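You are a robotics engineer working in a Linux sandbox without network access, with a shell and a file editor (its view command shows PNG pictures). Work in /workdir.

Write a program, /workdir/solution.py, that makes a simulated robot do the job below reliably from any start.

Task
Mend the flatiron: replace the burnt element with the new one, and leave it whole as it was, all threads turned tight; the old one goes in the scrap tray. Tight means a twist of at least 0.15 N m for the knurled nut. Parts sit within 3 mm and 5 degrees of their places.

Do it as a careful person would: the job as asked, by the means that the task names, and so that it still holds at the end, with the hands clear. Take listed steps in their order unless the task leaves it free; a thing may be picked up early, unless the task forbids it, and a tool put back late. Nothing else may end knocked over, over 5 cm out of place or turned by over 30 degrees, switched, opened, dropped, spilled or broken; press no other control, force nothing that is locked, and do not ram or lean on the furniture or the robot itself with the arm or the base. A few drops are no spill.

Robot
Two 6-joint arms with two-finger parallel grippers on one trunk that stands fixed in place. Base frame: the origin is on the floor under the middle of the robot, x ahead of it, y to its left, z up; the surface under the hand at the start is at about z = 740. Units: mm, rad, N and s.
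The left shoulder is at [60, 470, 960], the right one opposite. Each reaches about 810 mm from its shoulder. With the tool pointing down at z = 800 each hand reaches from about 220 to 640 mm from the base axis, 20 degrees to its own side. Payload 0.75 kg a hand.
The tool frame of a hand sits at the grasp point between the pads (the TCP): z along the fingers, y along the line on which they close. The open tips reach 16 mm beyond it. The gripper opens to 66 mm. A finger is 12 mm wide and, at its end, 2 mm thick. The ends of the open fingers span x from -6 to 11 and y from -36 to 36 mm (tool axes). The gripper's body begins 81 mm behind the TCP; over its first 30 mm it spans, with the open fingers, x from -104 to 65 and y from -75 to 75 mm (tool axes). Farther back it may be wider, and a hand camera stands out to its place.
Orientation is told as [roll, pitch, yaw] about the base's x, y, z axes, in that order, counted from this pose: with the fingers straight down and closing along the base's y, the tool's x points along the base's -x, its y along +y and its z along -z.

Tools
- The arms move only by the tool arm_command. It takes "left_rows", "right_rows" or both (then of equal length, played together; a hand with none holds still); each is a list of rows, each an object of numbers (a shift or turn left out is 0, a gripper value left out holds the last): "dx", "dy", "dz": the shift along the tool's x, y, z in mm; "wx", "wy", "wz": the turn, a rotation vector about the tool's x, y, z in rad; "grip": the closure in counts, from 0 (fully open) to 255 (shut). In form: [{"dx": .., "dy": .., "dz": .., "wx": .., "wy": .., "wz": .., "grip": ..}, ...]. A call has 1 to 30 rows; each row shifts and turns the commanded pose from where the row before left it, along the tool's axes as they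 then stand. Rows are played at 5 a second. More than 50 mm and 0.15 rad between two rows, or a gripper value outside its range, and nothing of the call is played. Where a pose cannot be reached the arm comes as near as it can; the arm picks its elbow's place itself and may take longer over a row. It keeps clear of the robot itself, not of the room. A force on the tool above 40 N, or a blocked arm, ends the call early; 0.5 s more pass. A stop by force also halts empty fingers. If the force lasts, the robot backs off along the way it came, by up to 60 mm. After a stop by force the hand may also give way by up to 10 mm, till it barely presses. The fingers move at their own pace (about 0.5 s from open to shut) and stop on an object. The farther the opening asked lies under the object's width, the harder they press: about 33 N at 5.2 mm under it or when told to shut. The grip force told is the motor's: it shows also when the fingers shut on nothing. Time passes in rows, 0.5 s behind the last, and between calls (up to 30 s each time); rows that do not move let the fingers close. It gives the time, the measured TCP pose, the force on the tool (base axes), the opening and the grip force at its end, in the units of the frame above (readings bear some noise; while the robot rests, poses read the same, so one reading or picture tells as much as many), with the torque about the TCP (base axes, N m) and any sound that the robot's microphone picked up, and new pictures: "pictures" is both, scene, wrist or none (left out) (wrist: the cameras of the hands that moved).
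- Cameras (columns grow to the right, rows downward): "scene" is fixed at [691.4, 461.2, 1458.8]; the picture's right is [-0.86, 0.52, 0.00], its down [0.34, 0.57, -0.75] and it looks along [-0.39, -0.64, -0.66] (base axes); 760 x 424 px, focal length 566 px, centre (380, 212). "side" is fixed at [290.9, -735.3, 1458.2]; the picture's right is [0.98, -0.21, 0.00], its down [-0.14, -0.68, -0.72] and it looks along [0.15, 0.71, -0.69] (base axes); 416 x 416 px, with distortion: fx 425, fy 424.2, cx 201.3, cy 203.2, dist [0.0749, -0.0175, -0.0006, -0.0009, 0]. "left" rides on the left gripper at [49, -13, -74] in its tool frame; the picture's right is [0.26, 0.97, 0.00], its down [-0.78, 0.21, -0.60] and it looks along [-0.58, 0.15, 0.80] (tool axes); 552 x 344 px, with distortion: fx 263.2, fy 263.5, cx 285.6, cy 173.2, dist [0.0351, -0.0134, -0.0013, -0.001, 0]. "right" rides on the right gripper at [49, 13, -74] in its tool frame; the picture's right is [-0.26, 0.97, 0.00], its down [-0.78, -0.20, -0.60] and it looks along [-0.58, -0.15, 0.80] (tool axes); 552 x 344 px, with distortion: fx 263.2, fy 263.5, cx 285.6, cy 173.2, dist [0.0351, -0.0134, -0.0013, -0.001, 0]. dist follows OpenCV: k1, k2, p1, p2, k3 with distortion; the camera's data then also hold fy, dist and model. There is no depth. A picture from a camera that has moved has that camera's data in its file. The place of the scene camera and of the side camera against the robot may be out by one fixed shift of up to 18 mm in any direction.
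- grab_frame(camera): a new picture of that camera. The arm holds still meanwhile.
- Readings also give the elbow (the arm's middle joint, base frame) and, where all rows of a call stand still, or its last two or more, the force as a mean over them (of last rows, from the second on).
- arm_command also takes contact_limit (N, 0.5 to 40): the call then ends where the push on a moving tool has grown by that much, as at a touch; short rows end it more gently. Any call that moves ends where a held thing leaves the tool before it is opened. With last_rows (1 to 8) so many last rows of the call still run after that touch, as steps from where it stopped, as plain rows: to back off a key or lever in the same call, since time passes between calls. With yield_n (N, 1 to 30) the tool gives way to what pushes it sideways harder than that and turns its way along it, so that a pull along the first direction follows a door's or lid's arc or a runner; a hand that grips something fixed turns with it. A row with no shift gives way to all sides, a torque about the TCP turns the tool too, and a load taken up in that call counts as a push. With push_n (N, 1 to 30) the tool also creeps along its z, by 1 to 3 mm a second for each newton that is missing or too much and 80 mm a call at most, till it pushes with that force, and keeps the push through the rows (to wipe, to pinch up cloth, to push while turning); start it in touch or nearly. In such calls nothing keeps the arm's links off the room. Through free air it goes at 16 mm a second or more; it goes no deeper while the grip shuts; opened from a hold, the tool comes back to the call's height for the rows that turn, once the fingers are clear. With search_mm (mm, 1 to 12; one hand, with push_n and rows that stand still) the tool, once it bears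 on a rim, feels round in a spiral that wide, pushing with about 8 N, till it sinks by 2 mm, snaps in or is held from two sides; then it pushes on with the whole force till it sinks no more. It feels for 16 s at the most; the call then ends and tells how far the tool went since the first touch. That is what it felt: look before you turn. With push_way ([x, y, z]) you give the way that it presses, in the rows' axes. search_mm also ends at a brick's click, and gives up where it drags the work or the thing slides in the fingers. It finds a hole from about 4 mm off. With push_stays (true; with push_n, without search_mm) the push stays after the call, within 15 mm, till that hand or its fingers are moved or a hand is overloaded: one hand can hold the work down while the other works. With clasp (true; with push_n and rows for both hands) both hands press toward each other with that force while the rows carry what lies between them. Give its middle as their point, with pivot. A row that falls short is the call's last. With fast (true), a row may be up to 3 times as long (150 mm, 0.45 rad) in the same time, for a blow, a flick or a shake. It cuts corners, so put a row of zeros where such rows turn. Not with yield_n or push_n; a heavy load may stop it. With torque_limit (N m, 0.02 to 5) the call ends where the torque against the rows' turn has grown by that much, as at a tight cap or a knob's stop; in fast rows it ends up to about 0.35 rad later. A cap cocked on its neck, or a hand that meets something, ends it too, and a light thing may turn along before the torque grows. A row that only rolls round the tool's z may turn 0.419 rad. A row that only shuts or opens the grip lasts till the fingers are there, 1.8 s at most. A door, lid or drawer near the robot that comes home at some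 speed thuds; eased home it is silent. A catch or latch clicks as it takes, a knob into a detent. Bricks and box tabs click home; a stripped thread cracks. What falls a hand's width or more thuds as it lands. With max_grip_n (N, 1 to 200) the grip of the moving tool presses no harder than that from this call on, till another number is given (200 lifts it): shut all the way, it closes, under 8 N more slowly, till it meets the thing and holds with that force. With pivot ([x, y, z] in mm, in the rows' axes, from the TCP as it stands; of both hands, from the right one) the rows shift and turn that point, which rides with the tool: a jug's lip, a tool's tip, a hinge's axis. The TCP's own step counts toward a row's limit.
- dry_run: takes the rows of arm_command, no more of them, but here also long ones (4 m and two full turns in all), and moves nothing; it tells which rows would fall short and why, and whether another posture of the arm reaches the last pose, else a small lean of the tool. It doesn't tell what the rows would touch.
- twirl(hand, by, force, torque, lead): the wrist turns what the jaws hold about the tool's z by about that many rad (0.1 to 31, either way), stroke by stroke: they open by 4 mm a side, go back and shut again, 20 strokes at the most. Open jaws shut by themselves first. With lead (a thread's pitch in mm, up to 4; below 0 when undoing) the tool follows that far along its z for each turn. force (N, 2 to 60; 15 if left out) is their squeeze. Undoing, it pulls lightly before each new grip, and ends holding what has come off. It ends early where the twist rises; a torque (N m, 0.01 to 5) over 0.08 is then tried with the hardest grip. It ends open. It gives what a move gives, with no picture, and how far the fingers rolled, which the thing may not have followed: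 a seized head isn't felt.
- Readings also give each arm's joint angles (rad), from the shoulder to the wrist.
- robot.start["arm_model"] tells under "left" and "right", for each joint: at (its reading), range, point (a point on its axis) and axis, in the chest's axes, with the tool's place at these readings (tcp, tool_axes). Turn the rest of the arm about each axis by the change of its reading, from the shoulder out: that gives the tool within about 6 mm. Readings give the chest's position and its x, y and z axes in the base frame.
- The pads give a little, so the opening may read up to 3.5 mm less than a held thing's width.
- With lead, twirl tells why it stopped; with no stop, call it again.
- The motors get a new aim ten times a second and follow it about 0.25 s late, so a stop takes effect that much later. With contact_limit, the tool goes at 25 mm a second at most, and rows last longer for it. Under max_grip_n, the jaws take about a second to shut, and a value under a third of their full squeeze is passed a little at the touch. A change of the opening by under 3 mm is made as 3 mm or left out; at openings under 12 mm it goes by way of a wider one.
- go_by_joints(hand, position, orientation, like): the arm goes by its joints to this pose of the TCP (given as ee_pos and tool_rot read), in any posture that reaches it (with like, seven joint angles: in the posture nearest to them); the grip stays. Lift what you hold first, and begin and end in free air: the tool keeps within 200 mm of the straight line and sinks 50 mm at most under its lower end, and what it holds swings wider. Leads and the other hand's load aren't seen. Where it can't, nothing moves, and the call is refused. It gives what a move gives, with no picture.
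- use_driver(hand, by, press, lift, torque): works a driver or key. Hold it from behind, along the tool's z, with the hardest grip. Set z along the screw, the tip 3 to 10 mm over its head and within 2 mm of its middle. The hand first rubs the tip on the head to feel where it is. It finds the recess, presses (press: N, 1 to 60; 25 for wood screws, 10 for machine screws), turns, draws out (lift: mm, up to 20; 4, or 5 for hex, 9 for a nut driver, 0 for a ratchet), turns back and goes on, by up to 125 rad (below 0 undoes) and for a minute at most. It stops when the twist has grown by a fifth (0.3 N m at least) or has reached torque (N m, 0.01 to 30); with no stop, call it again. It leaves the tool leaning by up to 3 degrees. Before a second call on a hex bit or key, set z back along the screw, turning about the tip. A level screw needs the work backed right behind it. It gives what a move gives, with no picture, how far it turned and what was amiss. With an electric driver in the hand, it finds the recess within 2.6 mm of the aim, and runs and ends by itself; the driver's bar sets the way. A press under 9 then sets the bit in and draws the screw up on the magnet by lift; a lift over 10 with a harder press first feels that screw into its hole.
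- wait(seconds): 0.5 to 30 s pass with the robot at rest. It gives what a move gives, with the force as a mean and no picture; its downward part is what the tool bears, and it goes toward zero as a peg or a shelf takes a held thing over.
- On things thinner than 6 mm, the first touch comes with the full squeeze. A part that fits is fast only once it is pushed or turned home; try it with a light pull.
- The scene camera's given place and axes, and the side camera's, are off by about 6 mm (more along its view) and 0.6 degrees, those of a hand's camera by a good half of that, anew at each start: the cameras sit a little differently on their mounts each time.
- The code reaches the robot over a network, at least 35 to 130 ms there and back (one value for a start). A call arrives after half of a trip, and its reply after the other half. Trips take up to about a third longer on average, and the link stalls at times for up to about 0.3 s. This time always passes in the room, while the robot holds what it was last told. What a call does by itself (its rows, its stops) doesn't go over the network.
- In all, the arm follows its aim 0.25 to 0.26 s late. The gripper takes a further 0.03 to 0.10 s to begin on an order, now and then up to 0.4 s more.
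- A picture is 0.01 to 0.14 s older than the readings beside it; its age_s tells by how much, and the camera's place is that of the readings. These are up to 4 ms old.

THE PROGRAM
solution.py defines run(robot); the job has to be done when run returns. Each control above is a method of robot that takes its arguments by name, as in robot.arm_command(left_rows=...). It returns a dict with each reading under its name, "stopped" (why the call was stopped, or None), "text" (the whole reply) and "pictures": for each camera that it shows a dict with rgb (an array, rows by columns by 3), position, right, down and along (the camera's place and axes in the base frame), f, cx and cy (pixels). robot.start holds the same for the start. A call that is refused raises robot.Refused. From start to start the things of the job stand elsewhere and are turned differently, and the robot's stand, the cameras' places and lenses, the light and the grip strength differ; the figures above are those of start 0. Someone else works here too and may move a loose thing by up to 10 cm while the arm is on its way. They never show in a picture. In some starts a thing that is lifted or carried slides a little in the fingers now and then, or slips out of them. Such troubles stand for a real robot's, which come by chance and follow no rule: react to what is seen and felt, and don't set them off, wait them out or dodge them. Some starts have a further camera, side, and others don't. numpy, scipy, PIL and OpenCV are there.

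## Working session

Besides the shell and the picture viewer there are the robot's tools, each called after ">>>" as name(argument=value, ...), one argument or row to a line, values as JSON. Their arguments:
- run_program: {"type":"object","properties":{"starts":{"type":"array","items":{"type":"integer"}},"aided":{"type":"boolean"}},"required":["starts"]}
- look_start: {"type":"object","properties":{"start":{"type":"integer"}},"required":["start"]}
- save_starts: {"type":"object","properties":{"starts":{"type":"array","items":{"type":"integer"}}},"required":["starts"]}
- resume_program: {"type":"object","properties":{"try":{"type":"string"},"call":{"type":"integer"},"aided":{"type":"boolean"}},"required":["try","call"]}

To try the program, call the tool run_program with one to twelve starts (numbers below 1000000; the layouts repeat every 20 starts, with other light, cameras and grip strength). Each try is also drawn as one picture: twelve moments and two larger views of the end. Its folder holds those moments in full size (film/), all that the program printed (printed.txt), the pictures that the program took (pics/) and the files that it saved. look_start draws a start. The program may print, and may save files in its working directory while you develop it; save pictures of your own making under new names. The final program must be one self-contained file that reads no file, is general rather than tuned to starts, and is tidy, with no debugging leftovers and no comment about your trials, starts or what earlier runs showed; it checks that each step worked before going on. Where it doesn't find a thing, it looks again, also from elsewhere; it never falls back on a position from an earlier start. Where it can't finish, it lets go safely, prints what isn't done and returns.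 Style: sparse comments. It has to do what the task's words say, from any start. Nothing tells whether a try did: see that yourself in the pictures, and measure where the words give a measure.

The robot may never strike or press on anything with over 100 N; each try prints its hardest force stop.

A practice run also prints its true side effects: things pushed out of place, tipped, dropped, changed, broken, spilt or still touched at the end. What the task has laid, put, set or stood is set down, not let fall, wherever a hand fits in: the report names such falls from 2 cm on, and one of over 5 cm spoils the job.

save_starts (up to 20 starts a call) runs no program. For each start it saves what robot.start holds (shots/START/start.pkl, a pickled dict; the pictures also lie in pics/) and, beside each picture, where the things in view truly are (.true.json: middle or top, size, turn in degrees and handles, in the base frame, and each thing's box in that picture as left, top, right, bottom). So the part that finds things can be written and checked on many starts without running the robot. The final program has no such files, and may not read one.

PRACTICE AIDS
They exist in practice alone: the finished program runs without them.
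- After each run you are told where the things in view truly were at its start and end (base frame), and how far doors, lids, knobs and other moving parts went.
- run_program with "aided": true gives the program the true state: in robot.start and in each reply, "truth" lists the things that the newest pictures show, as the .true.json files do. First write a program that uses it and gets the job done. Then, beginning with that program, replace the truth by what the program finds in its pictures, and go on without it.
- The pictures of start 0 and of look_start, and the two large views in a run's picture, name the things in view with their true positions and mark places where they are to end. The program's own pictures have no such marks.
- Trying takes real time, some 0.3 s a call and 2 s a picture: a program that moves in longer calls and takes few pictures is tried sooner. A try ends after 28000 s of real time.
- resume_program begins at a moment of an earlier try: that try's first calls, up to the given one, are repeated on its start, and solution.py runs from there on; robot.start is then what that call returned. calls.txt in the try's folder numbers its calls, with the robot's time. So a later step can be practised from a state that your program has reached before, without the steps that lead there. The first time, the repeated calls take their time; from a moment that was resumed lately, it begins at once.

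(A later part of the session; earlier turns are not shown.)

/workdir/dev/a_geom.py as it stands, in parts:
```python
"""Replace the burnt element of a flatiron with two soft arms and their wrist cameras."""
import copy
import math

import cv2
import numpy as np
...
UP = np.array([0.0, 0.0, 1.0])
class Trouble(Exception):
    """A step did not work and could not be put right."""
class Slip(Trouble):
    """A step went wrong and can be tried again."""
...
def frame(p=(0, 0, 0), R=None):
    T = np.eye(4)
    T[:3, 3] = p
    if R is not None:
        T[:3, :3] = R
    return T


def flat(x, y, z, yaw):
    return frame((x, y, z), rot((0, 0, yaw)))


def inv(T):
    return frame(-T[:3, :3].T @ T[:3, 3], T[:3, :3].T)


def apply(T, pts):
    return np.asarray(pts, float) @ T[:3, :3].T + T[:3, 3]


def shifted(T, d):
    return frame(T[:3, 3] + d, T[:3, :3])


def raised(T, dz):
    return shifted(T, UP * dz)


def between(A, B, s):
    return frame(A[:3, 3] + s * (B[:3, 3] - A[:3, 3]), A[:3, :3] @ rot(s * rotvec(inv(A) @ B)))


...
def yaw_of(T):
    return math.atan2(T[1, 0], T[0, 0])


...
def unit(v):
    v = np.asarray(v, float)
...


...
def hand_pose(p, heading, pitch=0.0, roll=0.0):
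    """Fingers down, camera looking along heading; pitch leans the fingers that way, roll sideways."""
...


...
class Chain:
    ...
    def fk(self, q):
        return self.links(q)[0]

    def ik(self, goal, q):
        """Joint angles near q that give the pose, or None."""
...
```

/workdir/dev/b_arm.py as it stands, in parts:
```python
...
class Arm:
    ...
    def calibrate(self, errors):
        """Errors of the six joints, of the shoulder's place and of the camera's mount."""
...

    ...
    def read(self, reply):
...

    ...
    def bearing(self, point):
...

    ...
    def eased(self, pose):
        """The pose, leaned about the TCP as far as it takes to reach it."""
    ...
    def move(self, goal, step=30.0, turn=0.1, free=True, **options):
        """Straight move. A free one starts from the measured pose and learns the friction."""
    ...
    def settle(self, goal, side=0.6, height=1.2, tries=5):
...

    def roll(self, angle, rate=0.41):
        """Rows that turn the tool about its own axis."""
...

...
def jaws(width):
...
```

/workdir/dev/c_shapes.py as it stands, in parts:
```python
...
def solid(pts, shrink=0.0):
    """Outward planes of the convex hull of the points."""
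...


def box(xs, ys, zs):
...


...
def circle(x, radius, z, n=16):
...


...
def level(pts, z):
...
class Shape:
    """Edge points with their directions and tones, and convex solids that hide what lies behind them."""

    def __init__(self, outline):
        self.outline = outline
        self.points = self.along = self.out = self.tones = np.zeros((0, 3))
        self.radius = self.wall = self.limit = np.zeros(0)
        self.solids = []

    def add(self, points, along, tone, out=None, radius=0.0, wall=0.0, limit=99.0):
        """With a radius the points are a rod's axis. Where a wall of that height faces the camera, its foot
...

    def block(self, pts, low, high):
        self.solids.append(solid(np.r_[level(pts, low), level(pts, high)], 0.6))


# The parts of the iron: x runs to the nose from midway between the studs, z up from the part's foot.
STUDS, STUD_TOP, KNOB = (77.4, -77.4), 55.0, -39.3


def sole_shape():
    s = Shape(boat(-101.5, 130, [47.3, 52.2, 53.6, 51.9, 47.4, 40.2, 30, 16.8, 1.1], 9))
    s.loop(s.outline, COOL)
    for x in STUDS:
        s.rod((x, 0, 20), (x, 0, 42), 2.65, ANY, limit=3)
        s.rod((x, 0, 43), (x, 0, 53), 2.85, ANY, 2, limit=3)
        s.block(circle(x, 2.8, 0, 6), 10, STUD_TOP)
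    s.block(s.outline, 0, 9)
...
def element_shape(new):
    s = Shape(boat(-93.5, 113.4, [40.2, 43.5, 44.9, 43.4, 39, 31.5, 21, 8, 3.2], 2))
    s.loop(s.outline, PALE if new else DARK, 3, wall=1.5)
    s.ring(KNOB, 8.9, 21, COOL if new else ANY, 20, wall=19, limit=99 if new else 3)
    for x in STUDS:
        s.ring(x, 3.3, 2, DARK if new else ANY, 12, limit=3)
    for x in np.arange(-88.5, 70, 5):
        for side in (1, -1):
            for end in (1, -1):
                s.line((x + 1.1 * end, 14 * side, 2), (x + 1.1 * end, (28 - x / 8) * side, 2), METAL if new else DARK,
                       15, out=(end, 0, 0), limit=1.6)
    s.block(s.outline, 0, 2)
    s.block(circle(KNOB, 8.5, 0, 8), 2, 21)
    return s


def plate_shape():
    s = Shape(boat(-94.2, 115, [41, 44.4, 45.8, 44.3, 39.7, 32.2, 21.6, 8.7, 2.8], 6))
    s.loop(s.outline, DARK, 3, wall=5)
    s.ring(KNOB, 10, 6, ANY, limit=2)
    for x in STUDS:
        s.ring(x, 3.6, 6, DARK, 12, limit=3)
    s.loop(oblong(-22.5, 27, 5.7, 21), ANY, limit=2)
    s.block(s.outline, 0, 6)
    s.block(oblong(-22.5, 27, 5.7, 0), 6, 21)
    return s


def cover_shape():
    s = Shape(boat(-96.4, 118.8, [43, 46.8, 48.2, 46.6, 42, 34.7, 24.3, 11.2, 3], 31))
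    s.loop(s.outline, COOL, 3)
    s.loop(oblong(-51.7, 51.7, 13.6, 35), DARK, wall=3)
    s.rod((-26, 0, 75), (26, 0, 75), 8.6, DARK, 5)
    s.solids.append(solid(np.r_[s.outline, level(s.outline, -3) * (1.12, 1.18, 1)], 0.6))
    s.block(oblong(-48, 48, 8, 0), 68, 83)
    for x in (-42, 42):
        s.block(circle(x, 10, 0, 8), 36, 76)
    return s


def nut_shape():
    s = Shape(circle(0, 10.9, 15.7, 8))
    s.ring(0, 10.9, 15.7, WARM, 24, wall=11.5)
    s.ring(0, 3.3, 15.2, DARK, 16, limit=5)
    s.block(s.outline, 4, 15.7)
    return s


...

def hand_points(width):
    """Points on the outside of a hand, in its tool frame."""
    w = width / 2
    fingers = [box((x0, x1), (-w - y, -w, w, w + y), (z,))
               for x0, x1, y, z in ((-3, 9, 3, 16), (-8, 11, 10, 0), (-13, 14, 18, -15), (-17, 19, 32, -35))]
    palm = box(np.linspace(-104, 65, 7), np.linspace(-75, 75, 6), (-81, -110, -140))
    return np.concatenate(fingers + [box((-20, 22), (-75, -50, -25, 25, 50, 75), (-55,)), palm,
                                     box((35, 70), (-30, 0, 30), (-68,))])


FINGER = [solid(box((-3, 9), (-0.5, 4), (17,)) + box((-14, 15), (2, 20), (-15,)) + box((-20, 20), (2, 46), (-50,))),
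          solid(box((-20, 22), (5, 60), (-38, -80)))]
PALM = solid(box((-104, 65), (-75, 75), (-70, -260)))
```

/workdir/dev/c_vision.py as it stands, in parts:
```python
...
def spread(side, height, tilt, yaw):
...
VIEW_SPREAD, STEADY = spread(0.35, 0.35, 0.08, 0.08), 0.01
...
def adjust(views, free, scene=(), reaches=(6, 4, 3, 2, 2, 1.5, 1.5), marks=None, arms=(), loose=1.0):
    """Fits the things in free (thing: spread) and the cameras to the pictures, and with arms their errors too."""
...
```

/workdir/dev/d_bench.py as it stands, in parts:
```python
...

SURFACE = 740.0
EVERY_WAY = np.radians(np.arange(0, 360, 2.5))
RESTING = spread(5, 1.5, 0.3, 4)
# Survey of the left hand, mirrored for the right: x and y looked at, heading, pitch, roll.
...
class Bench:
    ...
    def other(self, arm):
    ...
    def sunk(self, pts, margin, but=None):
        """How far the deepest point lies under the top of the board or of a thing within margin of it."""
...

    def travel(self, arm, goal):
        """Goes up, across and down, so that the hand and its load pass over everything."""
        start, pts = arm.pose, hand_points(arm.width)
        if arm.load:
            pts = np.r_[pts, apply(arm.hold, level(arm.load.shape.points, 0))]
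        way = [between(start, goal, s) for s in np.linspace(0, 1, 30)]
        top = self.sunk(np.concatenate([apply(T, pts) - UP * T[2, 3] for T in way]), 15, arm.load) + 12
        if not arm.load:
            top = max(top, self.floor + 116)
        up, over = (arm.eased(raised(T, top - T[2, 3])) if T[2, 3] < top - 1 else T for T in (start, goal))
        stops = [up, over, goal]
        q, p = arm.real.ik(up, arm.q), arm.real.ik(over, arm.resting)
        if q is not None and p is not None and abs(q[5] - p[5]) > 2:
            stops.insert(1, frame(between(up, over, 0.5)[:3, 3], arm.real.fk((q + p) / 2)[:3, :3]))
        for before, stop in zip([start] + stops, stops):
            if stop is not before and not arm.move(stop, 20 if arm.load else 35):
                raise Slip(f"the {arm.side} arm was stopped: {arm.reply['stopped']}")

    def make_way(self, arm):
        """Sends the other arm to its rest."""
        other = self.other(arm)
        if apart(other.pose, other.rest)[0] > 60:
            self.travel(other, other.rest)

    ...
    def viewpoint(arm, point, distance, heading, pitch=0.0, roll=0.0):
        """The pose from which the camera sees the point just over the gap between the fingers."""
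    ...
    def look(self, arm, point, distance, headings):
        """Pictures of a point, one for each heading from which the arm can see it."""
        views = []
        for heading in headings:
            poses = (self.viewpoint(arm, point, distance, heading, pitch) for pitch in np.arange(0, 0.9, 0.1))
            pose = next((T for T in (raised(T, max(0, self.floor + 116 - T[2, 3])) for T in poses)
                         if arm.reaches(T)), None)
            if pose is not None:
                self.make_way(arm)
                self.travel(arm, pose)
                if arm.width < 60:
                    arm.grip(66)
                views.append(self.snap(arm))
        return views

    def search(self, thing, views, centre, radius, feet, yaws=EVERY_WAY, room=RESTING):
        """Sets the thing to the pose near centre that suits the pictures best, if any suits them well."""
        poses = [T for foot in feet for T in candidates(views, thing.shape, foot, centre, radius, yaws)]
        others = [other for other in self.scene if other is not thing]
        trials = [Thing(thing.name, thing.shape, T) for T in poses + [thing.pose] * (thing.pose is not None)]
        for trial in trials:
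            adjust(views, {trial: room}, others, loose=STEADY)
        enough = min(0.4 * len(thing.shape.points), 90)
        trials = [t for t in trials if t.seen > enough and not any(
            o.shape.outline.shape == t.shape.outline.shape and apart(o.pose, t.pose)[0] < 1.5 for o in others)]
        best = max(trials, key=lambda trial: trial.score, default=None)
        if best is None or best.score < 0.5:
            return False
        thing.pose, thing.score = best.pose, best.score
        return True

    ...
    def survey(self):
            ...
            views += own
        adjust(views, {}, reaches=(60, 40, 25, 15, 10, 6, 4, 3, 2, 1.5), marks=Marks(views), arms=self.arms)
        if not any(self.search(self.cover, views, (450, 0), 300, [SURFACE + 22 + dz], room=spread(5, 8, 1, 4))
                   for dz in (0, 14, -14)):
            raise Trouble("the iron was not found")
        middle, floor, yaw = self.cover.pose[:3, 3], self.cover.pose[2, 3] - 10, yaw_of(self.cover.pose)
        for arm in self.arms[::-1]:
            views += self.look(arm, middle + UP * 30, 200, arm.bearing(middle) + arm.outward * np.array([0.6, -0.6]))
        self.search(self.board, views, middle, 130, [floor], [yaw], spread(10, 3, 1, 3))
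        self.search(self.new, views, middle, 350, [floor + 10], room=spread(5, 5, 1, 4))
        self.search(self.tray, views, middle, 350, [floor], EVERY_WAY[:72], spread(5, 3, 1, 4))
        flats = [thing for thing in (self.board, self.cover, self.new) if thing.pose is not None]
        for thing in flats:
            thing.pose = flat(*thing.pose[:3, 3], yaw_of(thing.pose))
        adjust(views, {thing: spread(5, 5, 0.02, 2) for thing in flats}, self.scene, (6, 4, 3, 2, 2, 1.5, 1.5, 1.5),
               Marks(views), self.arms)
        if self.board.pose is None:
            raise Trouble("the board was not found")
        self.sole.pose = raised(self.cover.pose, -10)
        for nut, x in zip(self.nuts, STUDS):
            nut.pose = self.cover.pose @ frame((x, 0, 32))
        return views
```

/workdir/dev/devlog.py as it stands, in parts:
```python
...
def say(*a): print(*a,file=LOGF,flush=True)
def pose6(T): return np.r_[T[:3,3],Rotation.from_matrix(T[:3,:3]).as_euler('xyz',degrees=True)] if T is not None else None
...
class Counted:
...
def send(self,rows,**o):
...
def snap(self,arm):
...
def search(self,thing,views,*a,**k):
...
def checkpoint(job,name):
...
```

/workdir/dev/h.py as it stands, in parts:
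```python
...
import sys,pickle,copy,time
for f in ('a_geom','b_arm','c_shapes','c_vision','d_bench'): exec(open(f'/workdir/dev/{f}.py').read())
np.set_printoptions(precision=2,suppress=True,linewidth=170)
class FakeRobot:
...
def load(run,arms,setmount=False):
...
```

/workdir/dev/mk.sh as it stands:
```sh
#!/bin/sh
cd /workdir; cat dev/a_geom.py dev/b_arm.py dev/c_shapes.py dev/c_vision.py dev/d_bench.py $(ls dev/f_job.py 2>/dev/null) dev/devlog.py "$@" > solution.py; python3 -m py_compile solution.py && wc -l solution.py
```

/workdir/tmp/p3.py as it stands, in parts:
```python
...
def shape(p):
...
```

View /workdir/tmp/a.png

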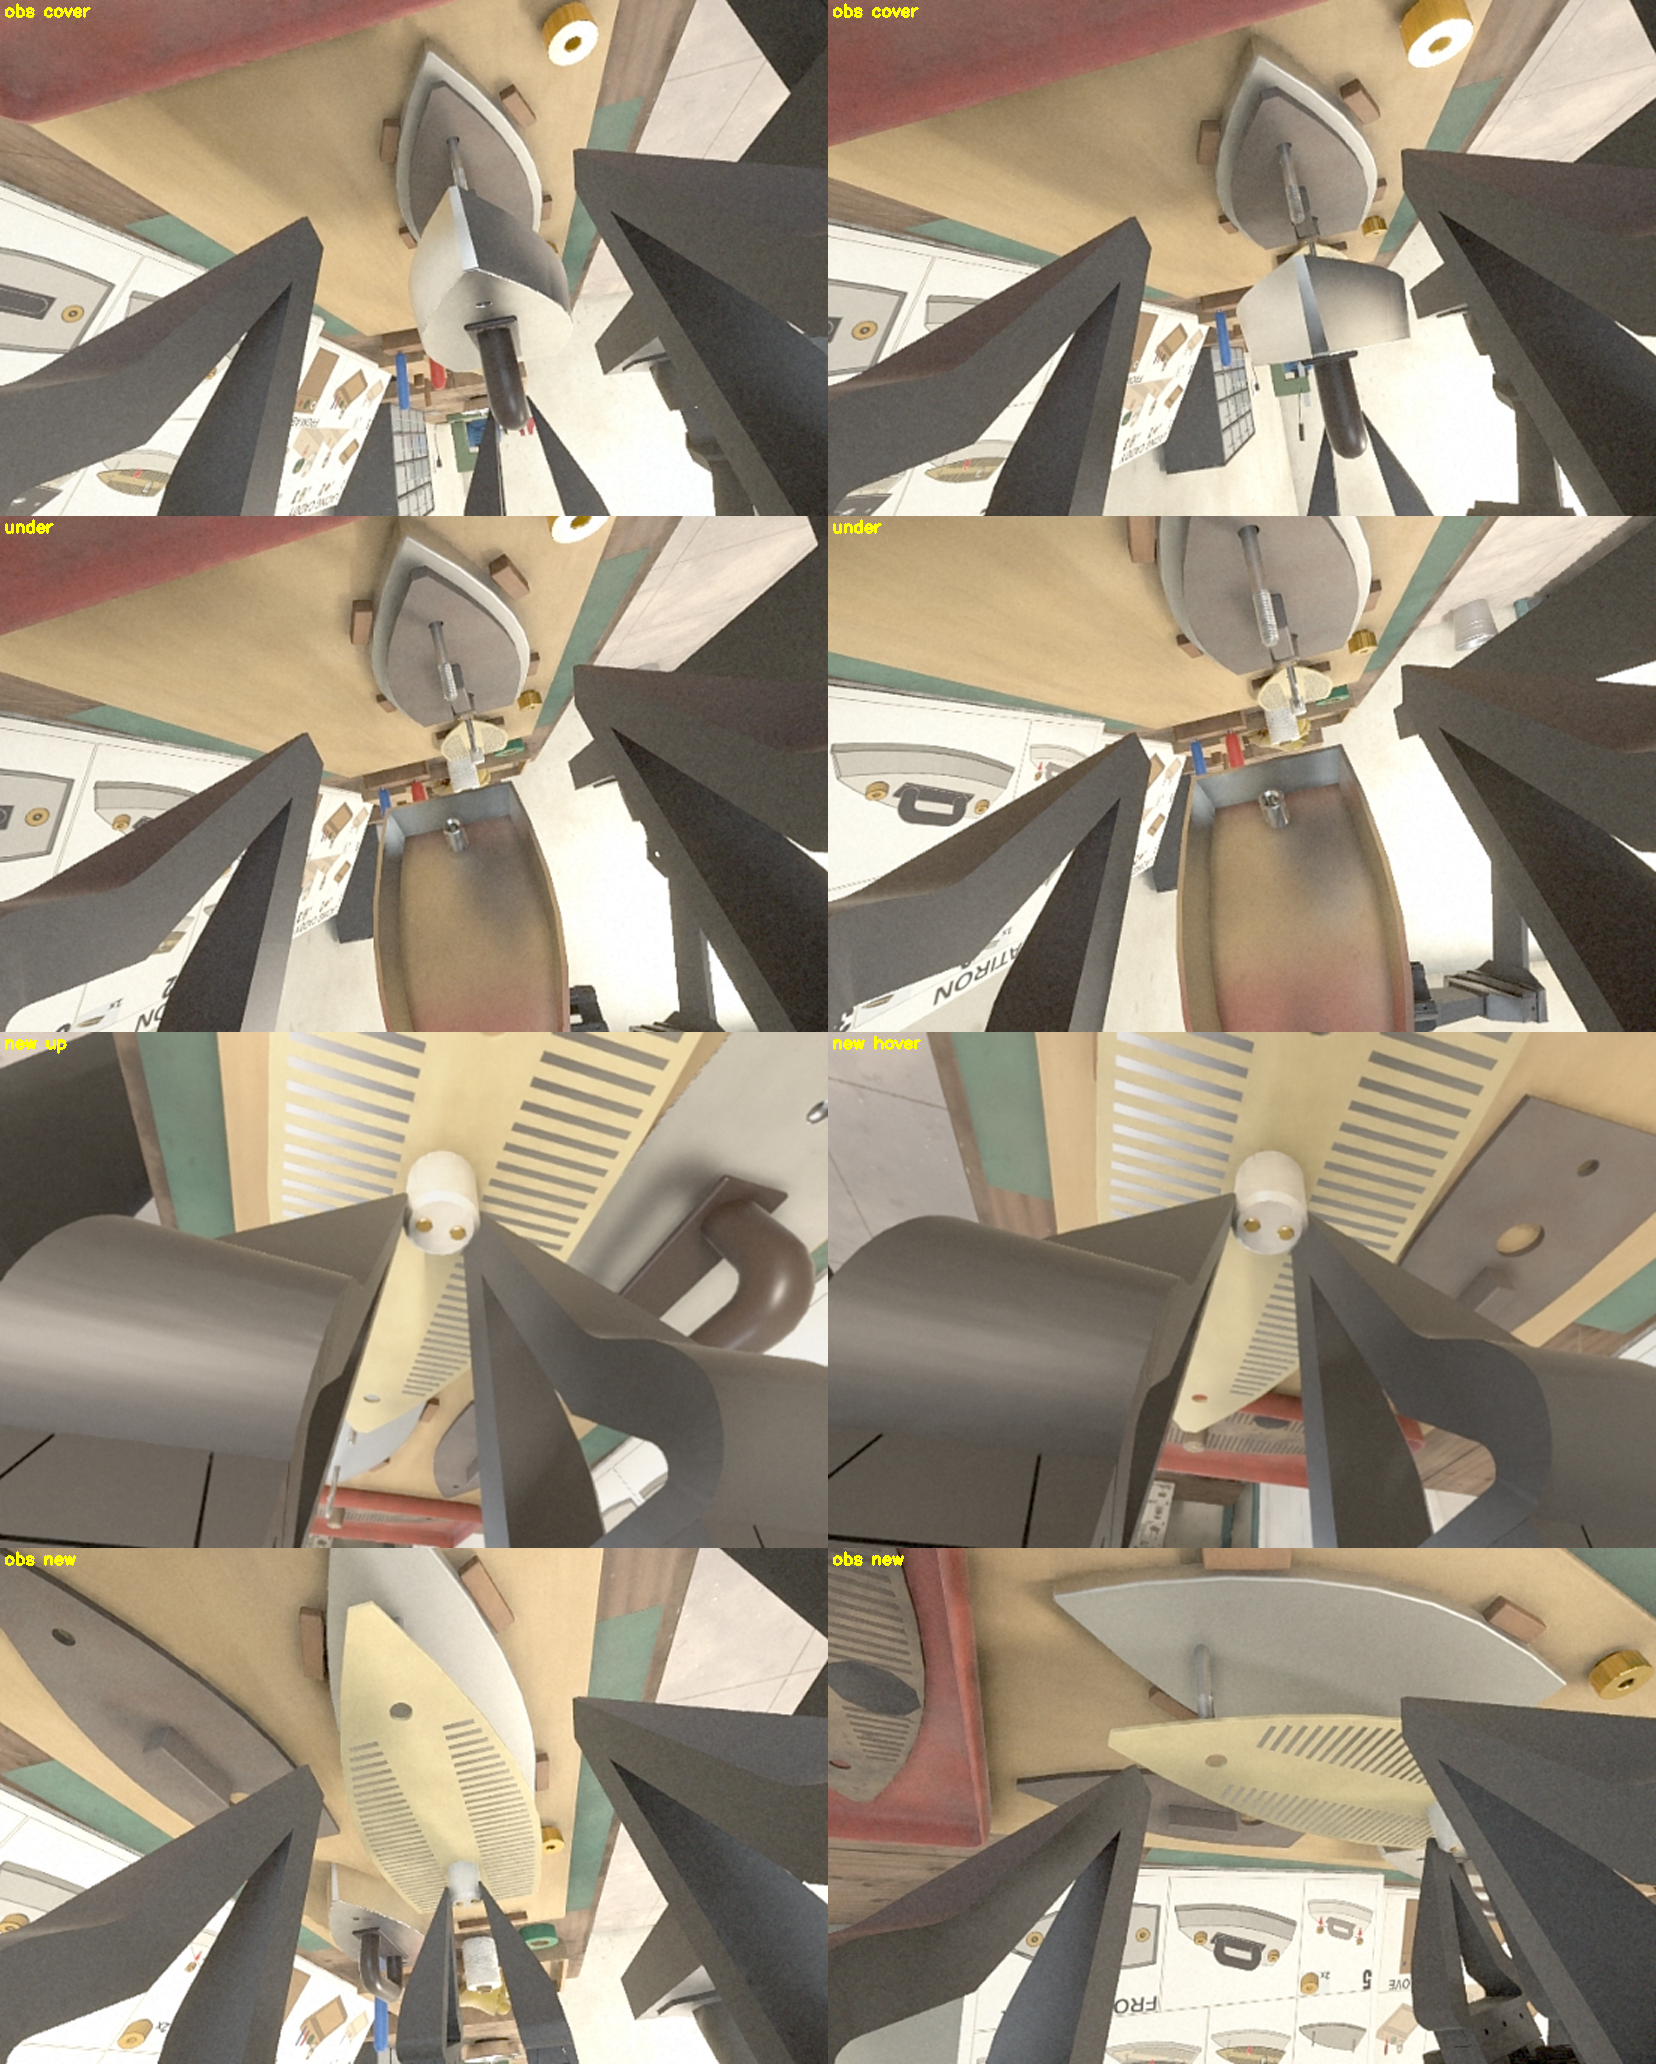

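```bash
cd /workdir && python3 - <<'E'
s=open('dev/a_geom.py').read()
s=s.replace("import copy\nimport math\n","import copy\nimport math\nfrom collections import namedtuple\n")
open('dev/a_geom.py','w').write(s)

s=open('dev/c_shapes.py').read()
a=s.index('def hand_points'); b=s.index('FINGER = ')
s=s[:a]+'''def hand_points(width):
    """Points on the outside of a hand, in its tool frame."""
    w, sections = width / 2, np.array([(-2, 8, 4, 16), (-13, 14, 18, -15), (-17, 19, 32, -35)])
    sections = np.r_[np.linspace(*sections[:2], 5), np.linspace(*sections[1:], 4)[1:]]
    fingers = [box(np.linspace(x0, x1, 4), (-w - y, -w - y / 2, -w, w, w + y / 2, w + y), (z,))
               for x0, x1, y, z in sections]
    palm = box(np.linspace(-104, 65, 9), np.linspace(-75, 75, 8), (-81, -110, -140))
    return np.concatenate(fingers + [box((-20, 0, 22), np.linspace(-75, 75, 11), (-55,)), palm,
                                     box((35, 52, 70), np.linspace(-30, 30, 5), (-68,))])


'''+s[b:]
s=s.replace('''    def block(self, pts, low, high):
        self.solids.append(solid(np.r_[level(pts, low), level(pts, high)], 0.6))
''','''    def block(self, pts, low, high):
        self.solids.append(solid(np.r_[level(pts, low), level(pts, high)], 0.6))

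    @property
    def footprint(self):
        rim = np.linspace(self.outline, np.roll(self.outline, 1, 0), 4, endpoint=False).reshape(-1, 3)
        return level(np.concatenate([rim * k for k in (1.05, 0.6, 0.2)]), 0)
''')
s=s.replace('''    def __init__(self, outline):
        self.outline = outline
''','''    def __init__(self, outline, grip=None):
        self.outline, self.grip = outline, grip
''')
s=s.replace('''STUDS, STUD_TOP, KNOB = (77.4, -77.4), 55.0, -39.3
''','''STUDS, STUD_TOP, KNOB = (77.4, -77.4), 55.0, -39.3

# Where a part is taken, where that point lies between the pads, its width, and the ways the hand may stand.
Grip = namedtuple("Grip", "point pad width opening headings rolls")
LENGTHWISE, ROUND = (0.0, math.pi), np.radians(np.arange(0, 360, 15))
BY_KNOB = Grip((KNOB, 0, 15), (2.7, 0, 8), 16.7, 34, ROUND, [0])
BY_RIB = Grip((3.5, 0, 17.5), (2.7, 0, 8), 11.6, 32, LENGTHWISE, [0])
BY_HANDLE = Grip((1.5, 0, 75), (2.7, 0, 3), 18.7, 42, LENGTHWISE, np.arange(-5, 6) / 10)
BY_KNURL = Grip((0, 0, 10), (0.7, 0, 9.5), 20.3, 32, ROUND, [0])
''')
s=s.replace("8, 3.2], 2))","8, 3.2], 2), BY_KNOB)").replace("8.7, 2.8], 6))","8.7, 2.8], 6), BY_RIB)").replace("11.2, 3], 31))","11.2, 3], 31), BY_HANDLE)").replace("Shape(circle(0, 10.9, 15.7, 8))","Shape(circle(0, 10.9, 15.7, 8), BY_KNURL)")
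open('dev/c_shapes.py','w').write(s)

s=open('dev/d_bench.py').read()
a=s.index('    def travel'); b=s.index('    def make_way')
s=s[:a]+'''    def go(self, arm, goal, step=30.0, **options):
        if not arm.move(goal, step, **options):
            raise Slip(f"the {arm.side} arm was stopped: {arm.reply['stopped']}")

    def travel(self, arm, goal):
        """Goes up, across and down, so that the hand and its load pass over everything."""
        start, pts, low = arm.pose, hand_points(arm.width), self.floor + 20
        if arm.load:
            pts = np.r_[pts, apply(arm.hold, arm.load.shape.footprint)]
        way = [between(start, goal, s) for s in np.linspace(0, 1, 25)]
        top = low + 22 + self.sunk(np.concatenate([apply(raised(T, low - T[2, 3]), pts) for T in way]), 15, arm.load)
        if not arm.load:
            top = max(top, self.floor + CRUISE)
        up, over = (arm.eased(raised(T, top - T[2, 3])) if T[2, 3] < top - 4 else T for T in (start, goal))
        stops = [up, over, goal]
        q, p = arm.real.ik(up, arm.q), arm.real.ik(over, arm.resting)
        if q is not None and p is not None and abs(q[5] - p[5]) > 2:
            stops.insert(1, frame(between(up, over, 0.5)[:3, 3], arm.real.fk((q + p) / 2)[:3, :3]))
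        for before, stop in zip([start] + stops, stops):
            if stop is not before:
                self.go(arm, stop, 20 if arm.load else 35)

'''+s[b:]
s=s.replace("SURFACE = 740.0\n","SURFACE, CRUISE = 740.0, 130.0\n").replace("self.floor + 116 - T[2, 3]","self.floor + CRUISE - T[2, 3]")
a=s.index('        enough = min'); b=s.index('        best = max(trials')
s=s[:a]+'''        near = lambda a, b: a.pose is not None and np.hypot(*(a.pose - b.pose)[:2, 3]) < 15
        taken = [other for other in others if not near(thing, other) and other.shape.grip]
        trials = [trial for trial in trials if trial.seen > min(0.4 * len(thing.shape.points), 90)
                  and not any(near(trial, other) for other in taken)]
'''+s[b:]
s=s.replace('''        self.search(self.board, views, middle, 130''','''        self.board.pose = self.cover.pose @ inv(CHOCKS) @ frame((0, 0, -10))
        self.search(self.board, views, middle, 130''')
s=s.replace('''        if self.board.pose is None:
            raise Trouble("the board was not found")
        self.sole.pose = raised(self.cover.pose, -10)
        for nut, x in zip(self.nuts, STUDS):
            nut.pose = self.cover.pose @ frame((x, 0, 32))
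        return views
''','''        if self.board.score < 0.4:
            raise Trouble("the board was not found")
        return views
''')
s=s.replace("RESTING = spread","CHOCKS = frame((24.5, -60, 0))  # where the board holds the iron\nRESTING = spread")
open('dev/d_bench.py','w').write(s)
E
cat > dev/f_job.py <<'E'


# ---------------------------------------------------------------- the job

HELD, STANDING = spread(3, 2, 3, 2), spread(3, 0.7, 0.1, 1.5)
WIDE = (16, 12, 8, 6, 4, 3, 2, 2, 1.5, 1.5)
# Offsets that are tried in turn where a part will not go over the studs.
PROBES = ((0, 0), (0, 0), (1.3, 0), (-1.3, 0), (0, 1.3), (0, -1.3), (1.3, 1.3), (-1.3, -1.3), (1.3, -1.3), (-1.3, 1.3))
STROKE, THREAD = 1.2, 6.0


def grasp(grip, heading, pitch=0.0, roll=0.0):
    """The pose of the hand in the frame of the part."""
    return hand_pose(grip.point, heading, pitch, roll) @ inv(frame(grip.pad))


def backed(T, distance):
    return T @ frame((0, 0, -distance))


class Job(Bench):
    def __init__(self, robot):
        super().__init__(robot)
        self.seats = {self.old: frame(10 * UP), self.new: frame(10 * UP), self.plate: frame(12 * UP),
                      self.cover: frame(10 * UP), **{nut: frame((x, 0, 42)) for nut, x in zip(self.nuts, STUDS)}}
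        self.fitted = set(self.seats) - {self.new}

    # -------- knowing where things are

    def restack(self, measured):
        """Carries a measurement of one part of the iron over to the others."""
        if measured in self.fitted and measured not in self.nuts:
            T = measured.pose @ inv(self.seats[measured])
            self.sole.pose = flat(*T[:3, 3], yaw_of(T))
        for part in self.fitted - {measured}:
            part.pose = self.sole.pose @ self.seats[part]

    def offset(self, thing):
        """How far its holes lie beside the studs, and how high above its seat."""
        holes = [(0, 0, 0)] if thing in self.nuts else [(x, 0, 0) for x in STUDS]
        miss = apply(inv(self.sole.pose @ self.seats[thing]) @ thing.pose, holes) - holes
        return np.linalg.norm(miss[:, :2], axis=1).max(), miss[:, 2].max()

    def locate(self, thing, arm):
        """Looks at a thing from two sides, and all round if it is not near its place."""
        small = thing in self.nuts
        yaws = [yaw_of(self.sole.pose)] if small else EVERY_WAY
        centre, foot = (self.sole.pose[:3, 3], None) if thing.pose is None else (thing.pose[:3, 3], thing.pose[2, 3])
        point, views = np.r_[centre[:2], self.floor + 25], []
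        if foot is not None:
            views = self.look(arm, point, 170 if small else 220, arm.bearing(point) + arm.outward * np.r_[0.6, -0.6])
        if not (views and self.search(thing, views, centre, 110, [foot], yaws)):
            for hand in (arm, self.other(arm)):
                views += self.look(hand, point, 300, hand.bearing(point) + np.r_[-0.7, 0, 0.7])
            feet = self.floor + np.r_[0, 10, 22, -11, 45]
            if not self.search(thing, views, centre, 200 if small else 320, feet, yaws, spread(5, 8, 8, 4)):
                raise Trouble(f"the {thing.name} was not found")
        if thing in self.seats:
            side, height = self.offset(thing)
            (self.fitted.add if side < 7 and height < 10 else self.fitted.discard)(thing)
            self.restack(thing)

    def refit(self, views, free, loose=STEADY):
        """Follows small changes; the first of the things must show well, else all is left as it was."""
        first, before = next(iter(free)), {thing: thing.pose for thing in free}
        for reaches in (WIDE[3:], WIDE):
            adjust(views, free, self.scene, reaches, loose=loose)
            if first.score > 0.45 and first.seen > 12:
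                return True
            for thing, pose in before.items():
                thing.pose = pose
        return False

    def feel(self, arm):
        if abs(arm.width - arm.load.shape.grip.width) > 3:
            raise Slip(f"the {arm.load.name} is not properly between the fingers")

    def inspect(self, arm, watched=False):
        """Measures how the load sits in the hand; with the other hand watching, against the sole too."""
        self.feel(arm)
        views, free = [self.snap(arm)], {arm.load: HELD}
        if watched:
            views.append(self.snap(self.other(arm)))
            free[self.sole] = STANDING
        if not self.refit(views, free, (STEADY, 3)[:len(views)]):
            raise Slip(f"the {arm.load.name} has shifted in the hand")
        arm.hold = inv(arm.pose) @ arm.load.pose
        self.restack(self.sole)

    # -------- choosing arms, grasps and places

    def suits(self, arm, hand, thing):
        if not (arm.reaches(hand) and arm.reaches(raised(hand, 55), arm.STRETCHED + 0.04)):
            return False
        pts = hand_points(thing.shape.grip.opening)
        return self.sunk(np.r_[apply(hand, pts), apply(backed(hand, 25), pts)], 3, thing) < 0

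    def plan(self, thing, goals):
        """The least lean with which an arm can bring the thing to one of the goals; that arm, grasp and goal."""
        grip = thing.shape.grip
        ways = [(math.hypot(pitch, roll) + 0.1 * abs(math.sin(heading)), heading, pitch, roll)
                for heading in grip.headings for pitch in np.arange(0, 0.85, 0.07) for roll in grip.rolls]
        arms = sorted(self.arms, key=lambda arm: np.linalg.norm(arm.shoulder - thing.pose[:3, 3]))
        for lean, *way in sorted(ways):
            G = grasp(grip, *way)
            for arm in arms:
                if self.suits(arm, thing.pose @ G, thing):
                    for goal in goals:
                        if self.suits(arm, goal @ G, thing):
                            return lean, arm, G, goal
        return math.inf, None, None, None

    def free_spots(self, thing, wish):
        """The free places on the board that lie nearest to the wished one (x, y on the board)."""
        shifts = sorted(((x, y) for x in range(-480, 481, 12) for y in range(-216, 217, 12)), key=np.linalg.norm)
        pts, spots = thing.shape.footprint + UP, []
        for x, y in np.add(wish, shifts):
            T = self.board.pose @ frame((x, y, 0))
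            if (np.abs(pts[:, :2] + (x, y)) < (305, 137)).all() and self.sunk(apply(T, pts), 14, thing) < 0:
                spots.append(T)
                if len(spots) == 3:
                    break
        return spots

    def lanes(self):
        """Places for the cover and the plate beside the iron, shared out so that the hands lean least."""
        def lean(places):
            return max(self.plan(thing, self.free_spots(thing, wish))[0] for thing, wish in places.items())
        return min(({self.cover: (-196, 74), self.plate: (48, 74)}, {self.cover: (26, 74), self.plate: (-208, 74)}),
                   key=lean)

    # -------- handling

    def approach(self, arm, thing, G):
        """Brings the open fingers round the thing, and checks on the way that it is still there."""
        self.make_way(arm)
        self.travel(arm, backed(thing.pose @ G, 45))
        arm.grip(thing.shape.grip.opening)
        if not self.refit([self.snap(arm)], {thing: spread(2, 0.3, 0.1, 0.7)}):
            raise Slip(f"the {thing.name} has moved")
        self.restack(thing)
        arm.settle(backed(thing.pose @ G, 26), 1.0, 3.0, 3)
        self.go(arm, backed(thing.pose @ G, 6), 8)
        arm.settle(thing.pose @ G, 1.2, 1.3, 3)

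    def clasp(self, arm, thing):
        arm.grip(0)
        hold = inv(arm.pose) @ thing.pose
        arm.load, arm.hold, arm.goal = thing, shifted(hold, (0, -apply(hold, thing.shape.grip.point)[1], 0)), arm.pose
        self.feel(arm)

    def lift(self, arm):
        thing = arm.load
        top = self.sole.pose[2, 3] + STUD_TOP + 12 if thing in self.fitted else thing.pose[2, 3] + 25
        self.fitted.discard(thing)
        self.go(arm, raised(arm.goal, top + arm.pose[2, 3] - arm.goal[2, 3] - thing.pose[2, 3]), 8, free=False)
        self.inspect(arm)

    def release(self, arm):
        thing, arm.load = arm.load, None
        arm.grip(thing.shape.grip.opening if thing else 40)
        self.go(arm, arm.eased(backed(arm.pose, 45)), 12)

    def set_down(self, arm, goal):
        thing = arm.load
        self.travel(arm, arm.eased(raised(goal, 30) @ inv(arm.hold)))
        self.inspect(arm)
        if thing is self.old and not self.refit([self.snap(arm)], {self.tray: spread(3, 0.3, 0.1, 1)}):
            self.locate(self.tray, self.other(arm))
        arm.settle(raised(goal, 8) @ inv(arm.hold), 1.5, 2.5, 3)
        self.feel(arm)
        self.go(arm, raised(goal, -3) @ inv(arm.hold), 4, free=False)
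        self.release(arm)
        thing.pose = goal

    def watch(self, arm):
        """Brings the other hand's camera as near to the studs as the two hands allow."""
        eye, point = self.other(arm), apply(self.sole.pose, (0, 0, 45))
        held = spatial.cKDTree(np.concatenate([apply(raised(arm.pose, dz), hand_points(30)) for dz in (20, -20, -55)]))
        point = point + unit(level(eye.shoulder - point, 0)) * 25
        for distance in range(200, 400, 10):
            pose = eye.eased(self.viewpoint(eye, point, distance, eye.bearing(point), 0.5))
            pts = apply(pose, hand_points(66))
            if held.query(pts)[0].min() > 50 and self.sunk(pts, 20) < -20 and eye.reaches(pose):
                eye.grip(66)
                return self.travel(eye, pose)
        raise Trouble("the iron cannot be watched")

    def seat(self, arm, goal):
        """Lowers a part over both studs, watched by the other hand."""
        thing = arm.load
        foot, entry = self.seats[thing][2, 3], STUD_TOP - (8 if thing is self.cover else 0)
        hand = lambda z, probe=(0, 0): self.sole.pose @ frame((*probe, z)) @ inv(arm.hold)
        self.travel(arm, hand(STUD_TOP + 12))
        self.watch(arm)
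        for probe in PROBES:
            self.inspect(arm, True)
            arm.settle(hand(entry + 5, probe))
            self.inspect(arm, True)
            arm.settle(hand(entry + 3, probe), 0.4, 1.5)
            self.go(arm, hand(entry - 13, probe), 2, free=False)
            self.inspect(arm, True)
            side, height = self.offset(thing)
            if side < 2.5 and foot + height < entry - 6:
                break
            self.go(arm, raised(arm.pose, entry + 8 - thing.pose[2, 3] + self.sole.pose[2, 3]), 5, free=False)
        else:
            raise Trouble(f"the {thing.name} will not go over the studs")
        self.go(arm, hand(foot - 3), 5, free=False)
        self.release(arm)
        thing.pose = self.sole.pose @ self.seats[thing]
        views = [self.snap(arm), self.snap(self.other(arm))]
        seen = self.refit(views, {thing: spread(2, 4, 2, 1), self.sole: STANDING}, (STEADY, 3))
        side, height = self.offset(thing)
        if not seen or side > 2.5 or height > 3:
            raise Slip(f"the {thing.name} does not lie on its seat")
        self.fitted.add(thing)
        self.restack(self.sole)

    def put_on(self, arm, goal):
        """Sets a nut over the tip of its stud."""
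        nut = arm.load
        turn = inv(self.sole.pose) @ goal
        hand = lambda z, probe=(0, 0): self.sole.pose @ shifted(turn, (*probe, z - turn[2, 3])) @ inv(arm.hold)
        for probe in PROBES:
            self.travel(arm, hand(STUD_TOP + 30))
            view = self.snap(arm)
            if not (self.refit([view], {nut: spread(1.5, 0.7, 1, 0.01)}) and self.refit([view], {self.cover: STANDING})):
                raise Slip(f"the {nut.name} and the cover do not show")
            self.feel(arm)
            arm.hold = inv(arm.pose) @ nut.pose
            self.restack(self.cover)
            arm.settle(hand(STUD_TOP + 4, probe), 0.4, 1.5)
            self.go(arm, hand(42 + THREAD - 2, probe), 2, free=False)
            if self.offset(nut)[1] < THREAD + 3:
                self.release(arm)
                self.fitted.add(nut)
                return
        raise Trouble(f"the {nut.name} will not go over its stud")

    def recover(self):
        """Puts down what a hand still holds and draws the hands back."""
        for arm in self.arms:
            thing = arm.load
            if thing and abs(arm.width - thing.shape.grip.width) < 3:
                spots = self.free_spots(thing, (inv(self.board.pose) @ thing.pose)[:2, 3])
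                self.travel(arm, arm.eased(raised(spots[0], 20) @ inv(arm.hold)))
                arm.move(arm.eased(raised(spots[0], -3) @ inv(arm.hold)), 4, free=False)
            if thing or arm.pose[2, 3] < self.floor + CRUISE - 10:
                self.release(arm)

    def transfer(self, thing, goals, put):
        """Takes a thing from wherever it is to one of goals(), and begins again after a slip."""
        for _ in range(6):
            try:
                nearest = min(self.arms, key=lambda arm: np.linalg.norm(arm.shoulder - thing.pose[:3, 3]))
                self.locate(thing, self.plan(thing, goals())[1] or nearest)
                _, arm, G, goal = self.plan(thing, goals())
                if arm is None:
                    raise Trouble(f"neither arm can handle the {thing.name} where it lies")
                self.approach(arm, thing, G)
                self.clasp(arm, thing)
                self.lift(arm)
                return put(arm, goal)
            except Slip as slip:
                print(f"{slip}; trying again")
                self.recover()
        raise Trouble(f"the {thing.name} could not be put in its place")

    # -------- threads

    def over_nut(self, nut):
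        """Brings an upright hand round a nut on its stud, and gives the arm and its pose."""
        ways = [(arm, grasp(BY_KNURL, heading, pitch)) for pitch in (0, 0.03, 0.06)
                for arm in sorted(self.arms, key=lambda arm: np.linalg.norm(arm.shoulder - nut.pose[:3, 3]))
                for heading in LENGTHWISE]
        seat = lambda: self.sole.pose @ self.seats[nut]
        for arm, G in ways:
            if all(arm.reaches(seat() @ G @ flat(0, 0, 0, side * STROKE / 2)) for side in (-1, 1)):
                self.locate(self.cover, arm)
                self.make_way(arm)
                self.travel(arm, backed(seat() @ G, 45))
                arm.grip(BY_KNURL.opening)
                if not self.refit([self.snap(arm)], {self.cover: STANDING}):
                    raise Slip("the iron has moved")
                self.restack(self.cover)
                self.go(arm, backed(seat() @ G, 22), 8)
                self.go(arm, backed(seat() @ G, 6), 8)
                arm.settle(seat() @ G, 0.8, 1.2, 3)
                return arm, seat() @ G
        raise Trouble(f"neither arm reaches the {nut.name}")

    def strokes(self, arm, way, count, width=17.0):
        """Turns the nut between the fingers; way is 1 to do it up and -1 to undo it."""
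        rows, back = [], STROKE / 2
        for _ in range(count):
            rows += [jaws(28)] + arm.roll(-way * back) + [jaws(width)] + arm.roll(way * STROKE)
            back = STROKE
        if arm.send(rows + [jaws(28)] + arm.roll(-way * STROKE / 2))["stopped"]:
            raise Slip(f"the {arm.side} arm was stopped: {arm.reply['stopped']}")
E
cat > dev/e11.py <<'E'
def run(robot):
    now=robot.start; robot.start=pickle.load(open('/workdir/shots/1/start.pkl','rb')); J=Job(Counted(robot)); CALLS[0]=287
    for a in J.arms:
        e,x,m=pickle.load(open('/workdir/tmp/cal1.pkl','rb'))[a.side]; a.told_mount,a.expected=m,x; a.calibrate(e); a.read(now); a.order=a.q-a.trail.mean(0); a.aim=a.chain.fk(a.order); a.goal=a.pose
    L,R=J.arms; Y=-math.pi/2
    sync=pickle.load(open('/workdir/tmp/sync.pkl','rb')) if os.path.exists('/workdir/tmp/sync.pkl') else None
    J.board.pose=flat(420,0,752,Y); J.tray.pose=flat(420,-241,752,0); J.sole.pose=flat(359.3,-25,752,Y); J.old.pose=flat(414,-241,756,0); J.plate.pose=flat(491,-52,752,Y); J.cover.pose=flat(474,215,752,Y)
    J.nuts[0].pose=flat(300,-142,752,Y); J.nuts[1].pose=flat(297,98,752,Y); J.new.pose=flat(363,-20,812,Y); J.fitted=set()
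    L.load=J.new; L.hold=inv(L.pose)@J.new.pose
    try:
        J.travel(R,R.rest)
        J.inspect(L)
        J.seat(L,None); checkpoint(J,'new')
        for t in (J.plate,J.cover):
            J.transfer(t,lambda:[J.sole.pose@J.seats[t]],J.seat); checkpoint(J,t.name[:5])
        for t in J.nuts:
            J.transfer(t,lambda:[J.sole.pose@J.seats[t]],J.put_on); checkpoint(J,t.name[:4])
    except Exception: say(traceback.format_exc()); print('failed')
E
cat >> dev/devlog.py <<'E'
def rel(job,t): return pose6(inv(job.sole.pose)@t.pose) if job.sole.pose is not None else pose6(t.pose)
def tr():
    return ' '.join(f"{x['name'][:9]}{x.get('centre')}{x.get('yaw')}/{x.get('tilt')}" for x in LAST[0].get('truth',[]) if x['name'] in('new element','pressure plate','iron cover','knurled nut','burnt element','sole plate')).replace('.0','').replace(', ',',')
def wrapm(name,after):
    f=getattr(Job,name)
    def g(self,*a,**k):
        t=time.time(); r=f(self,*a,**k); say('  '+name,*after(self,r,*a),f'{time.time()-t:.1f}s'); return r
    setattr(Job,name,g)
if 'Job' in globals():
    wrapm('refit',lambda J,r,views,free,*a:([v.n for v in views],r,*[f'{t.name} {t.score:.2f}/{t.seen} {pose6(t.pose) if t is J.sole else rel(J,t)}' for t in free],tr()))
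    wrapm('plan',lambda J,r,t,g:(t.name,round(r[0],2),r[1] and r[1].side,pose6(r[2]),pose6(r[3])))
    wrapm('offset',lambda J,r,t:(t.name,np.round(r,2)))
    for n in('approach','clasp','lift','release','set_down','watch','recover'): wrapm(n,lambda J,r,*a:())
E
sed -i "s/for f in ('a_geom','b_arm','c_shapes','c_vision','d_bench')/for f in ('a_geom','b_arm','c_shapes','c_vision','d_bench','f_job')/" dev/h.py
cat > tmp/p.py <<'E'
exec(open('/workdir/dev/h.py').read())
for c in [(420,-100),(420,0),(520,0),(420,50),(470,0),(520,-100),(470,-50)]:
    t0=time.time(); J=Job(FakeRobot(1)); Y=-math.pi/2
    J.board.pose=flat(*c,752,Y); B=J.board.pose; J.sole.pose=B@CHOCKS; J.tray.pose=B@flat(241,0,0,math.pi/2); J.new.pose=B@frame((-215,-60,10)); J.restack(J.sole)
    def do(t,goals):
        l,a,G,g=J.plan(t,goals); print('  ',t.name,round(l,2),a and a.side,a and pose6(G)[3:],a and pose6(inv(B)@g)[[0,1,5]])
        if a: t.pose=g; J.fitted.discard(t)
    print(c)
    for n,w in zip(J.nuts,((142,-120),(-98,-120))): do(n,J.free_spots(n,w))
    ln=J.lanes()
    for t in (J.cover,J.plate): do(t,J.free_spots(t,ln[t]))
    do(J.old,[J.tray.pose@flat(0,0,4,a)@frame((-10,0,0)) for a in LENGTHWISE])
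    for t in (J.new,J.plate,J.cover,*J.nuts): do(t,[J.sole.pose@J.seats[t]])
    print(time.time()-t0)
E
python3 tmp/p.py
```

```text
(420, -100)
   front nut 0.0 right [180.   0.  -0.] [ 142. -120.    0.]
   rear nut 0.0 right [180.   0.  -0.] [-122. -120.    0.]
   cover 0.47 left [168.54  24.06 180.  ] [-196.   74.    0.]
   pressure plate inf None None None
   burnt element inf None None None
   new element inf None None None
   pressure plate 0.0 right [180.   0.  -0.] [ 24.5 -60.    0. ]
   cover 0.47 left [168.54  24.06 180.  ] [ 24.5 -60.    0. ]
   front nut 0.0 right [180.   0.  -0.] [101.9 -60.    0. ]
   rear nut 0.0 right [180.   0.  -0.] [-52.9 -60.    0. ]
7.499823570251465
(420, 0)
   front nut 0.0 right [180.   0.  -0.] [ 142. -120.    0.]
   rear nut 0.0 left [180.   0. 180.] [-122. -120.    0.]
   cover 0.07 left [180.     4.01 180.  ] [-196.   74.    0.]
   pressure plate inf None None None
   burnt element inf None None None
   new element inf None None None
   pressure plate 0.0 left [180.   0. 180.] [ 24.5 -60.    0. ]
   cover 0.07 left [180.     4.01 180.  ] [ 24.5 -60.    0. ]
   front nut 0.0 right [180.   0.  -0.] [101.9 -60.    0. ]
   rear nut 0.0 left [180.   0. 180.] [-52.9 -60.    0. ]
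6.023577928543091
(520, 0)
   front nut 0.0 right [180.   0.  -0.] [ 142. -120.    0.]
   rear nut 0.0 left [180.   0. 180.] [-122. -120.    0.]
   cover 0.33 left [162.81   8.02 180.  ] [-196.   74.    0.]
   pressure plate inf None None None
   burnt element inf None None None
   new element inf None None None
   pressure plate 0.07 right [180.     4.01  -0.  ] [ 24.5 -60.    0. ]
   cover 0.33 left [162.81   8.02 180.  ] [ 24.5 -60.    0. ]
   front nut 0.0 right [180.   0.  -0.] [101.9 -60.    0. ]
   rear nut 0.0 left [180.   0. 180.] [-52.9 -60.    0. ]
6.462793350219727
(420, 50)
   front nut 0.0 right [180.   0.  -0.] [ 142. -120.    0.]
   rear nut 0.0 left [180.   0. 180.] [-122. -120.    0.]
   cover 0.0 left [180.   0. 180.] [-196.   74.    0.]
   pressure plate inf None None None
   burnt element inf None None None
   new element inf None None None
   pressure plate 0.0 left [180.   0. 180.] [ 24.5 -60.    0. ]
   cover 0.0 left [180.   0. 180.] [ 24.5 -60.    0. ]
   front nut 0.0 right [180.   0.  -0.] [101.9 -60.    0. ]
   rear nut 0.0 left [180.   0. 180.] [-52.9 -60.    0. ]
6.058389186859131
(470, 0)
   front nut 0.0 right [180.   0.  -0.] [ 142. -120.    0.]
   rear nut 0.0 left [180.   0. 180.] [-122. -120.    0.]
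   cover 0.17 left [174.27   8.02 180.  ] [-196.   74.    0.]
   pressure plate inf None None None
   burnt element inf None None None
   new element inf None None None
   pressure plate 0.0 right [180.   0.  -0.] [ 24.5 -60.    0. ]
   cover 0.17 left [174.27   8.02 180.  ] [ 24.5 -60.    0. ]
   front nut 0.0 right [180.   0.  -0.] [101.9 -60.    0. ]
   rear nut 0.0 left [180.   0. 180.] [-52.9 -60.    0. ]
6.4290101528167725
(520, -100)
   front nut 0.0 right [180.   0. 180.] [ 142. -120.    0.]
   rear nut 0.07 right [180.     4.01  -0.  ] [-122. -120.    0.]
   cover 0.75 left [ 157.08   36.1  -180.  ] [-196.   74.    0.]
   pressure plate inf None None None
   burnt element inf None None None
   new element inf None None None
   pressure plate 0.0 right [180.   0. 180.] [ 24.5 -60.    0. ]
   cover 0.75 left [ 157.08   36.1  -180.  ] [ 24.5 -60.    0. ]
   front nut 0.0 right [180.   0. 180.] [101.9 -60.    0. ]
   rear nut 0.07 right [180.     4.01  -0.  ] [-52.9 -60.    0. ]
8.50931715965271
(470, -50)
   front nut 0.0 right [180.   0.  -0.] [ 142. -120.    0.]
   rear nut 0.0 left [180.   0. 180.] [-122. -120.    0.]
   cover 0.36 left [174.27  20.05 180.  ] [-196.   74.    0.]
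   pressure plate inf None None None
   burnt element inf None None None
   new element inf None None None
   pressure plate 0.0 right [180.   0.  -0.] [ 24.5 -60.    0. ]
   cover 0.36 left [174.27  20.05 180.  ] [ 24.5 -60.    0. ]
   front nut 0.0 right [180.   0.  -0.] [101.9 -60.    0. ]
   rear nut 0.0 left [180.   0. 180.] [-52.9 -60.    0. ]
7.923577070236206
```

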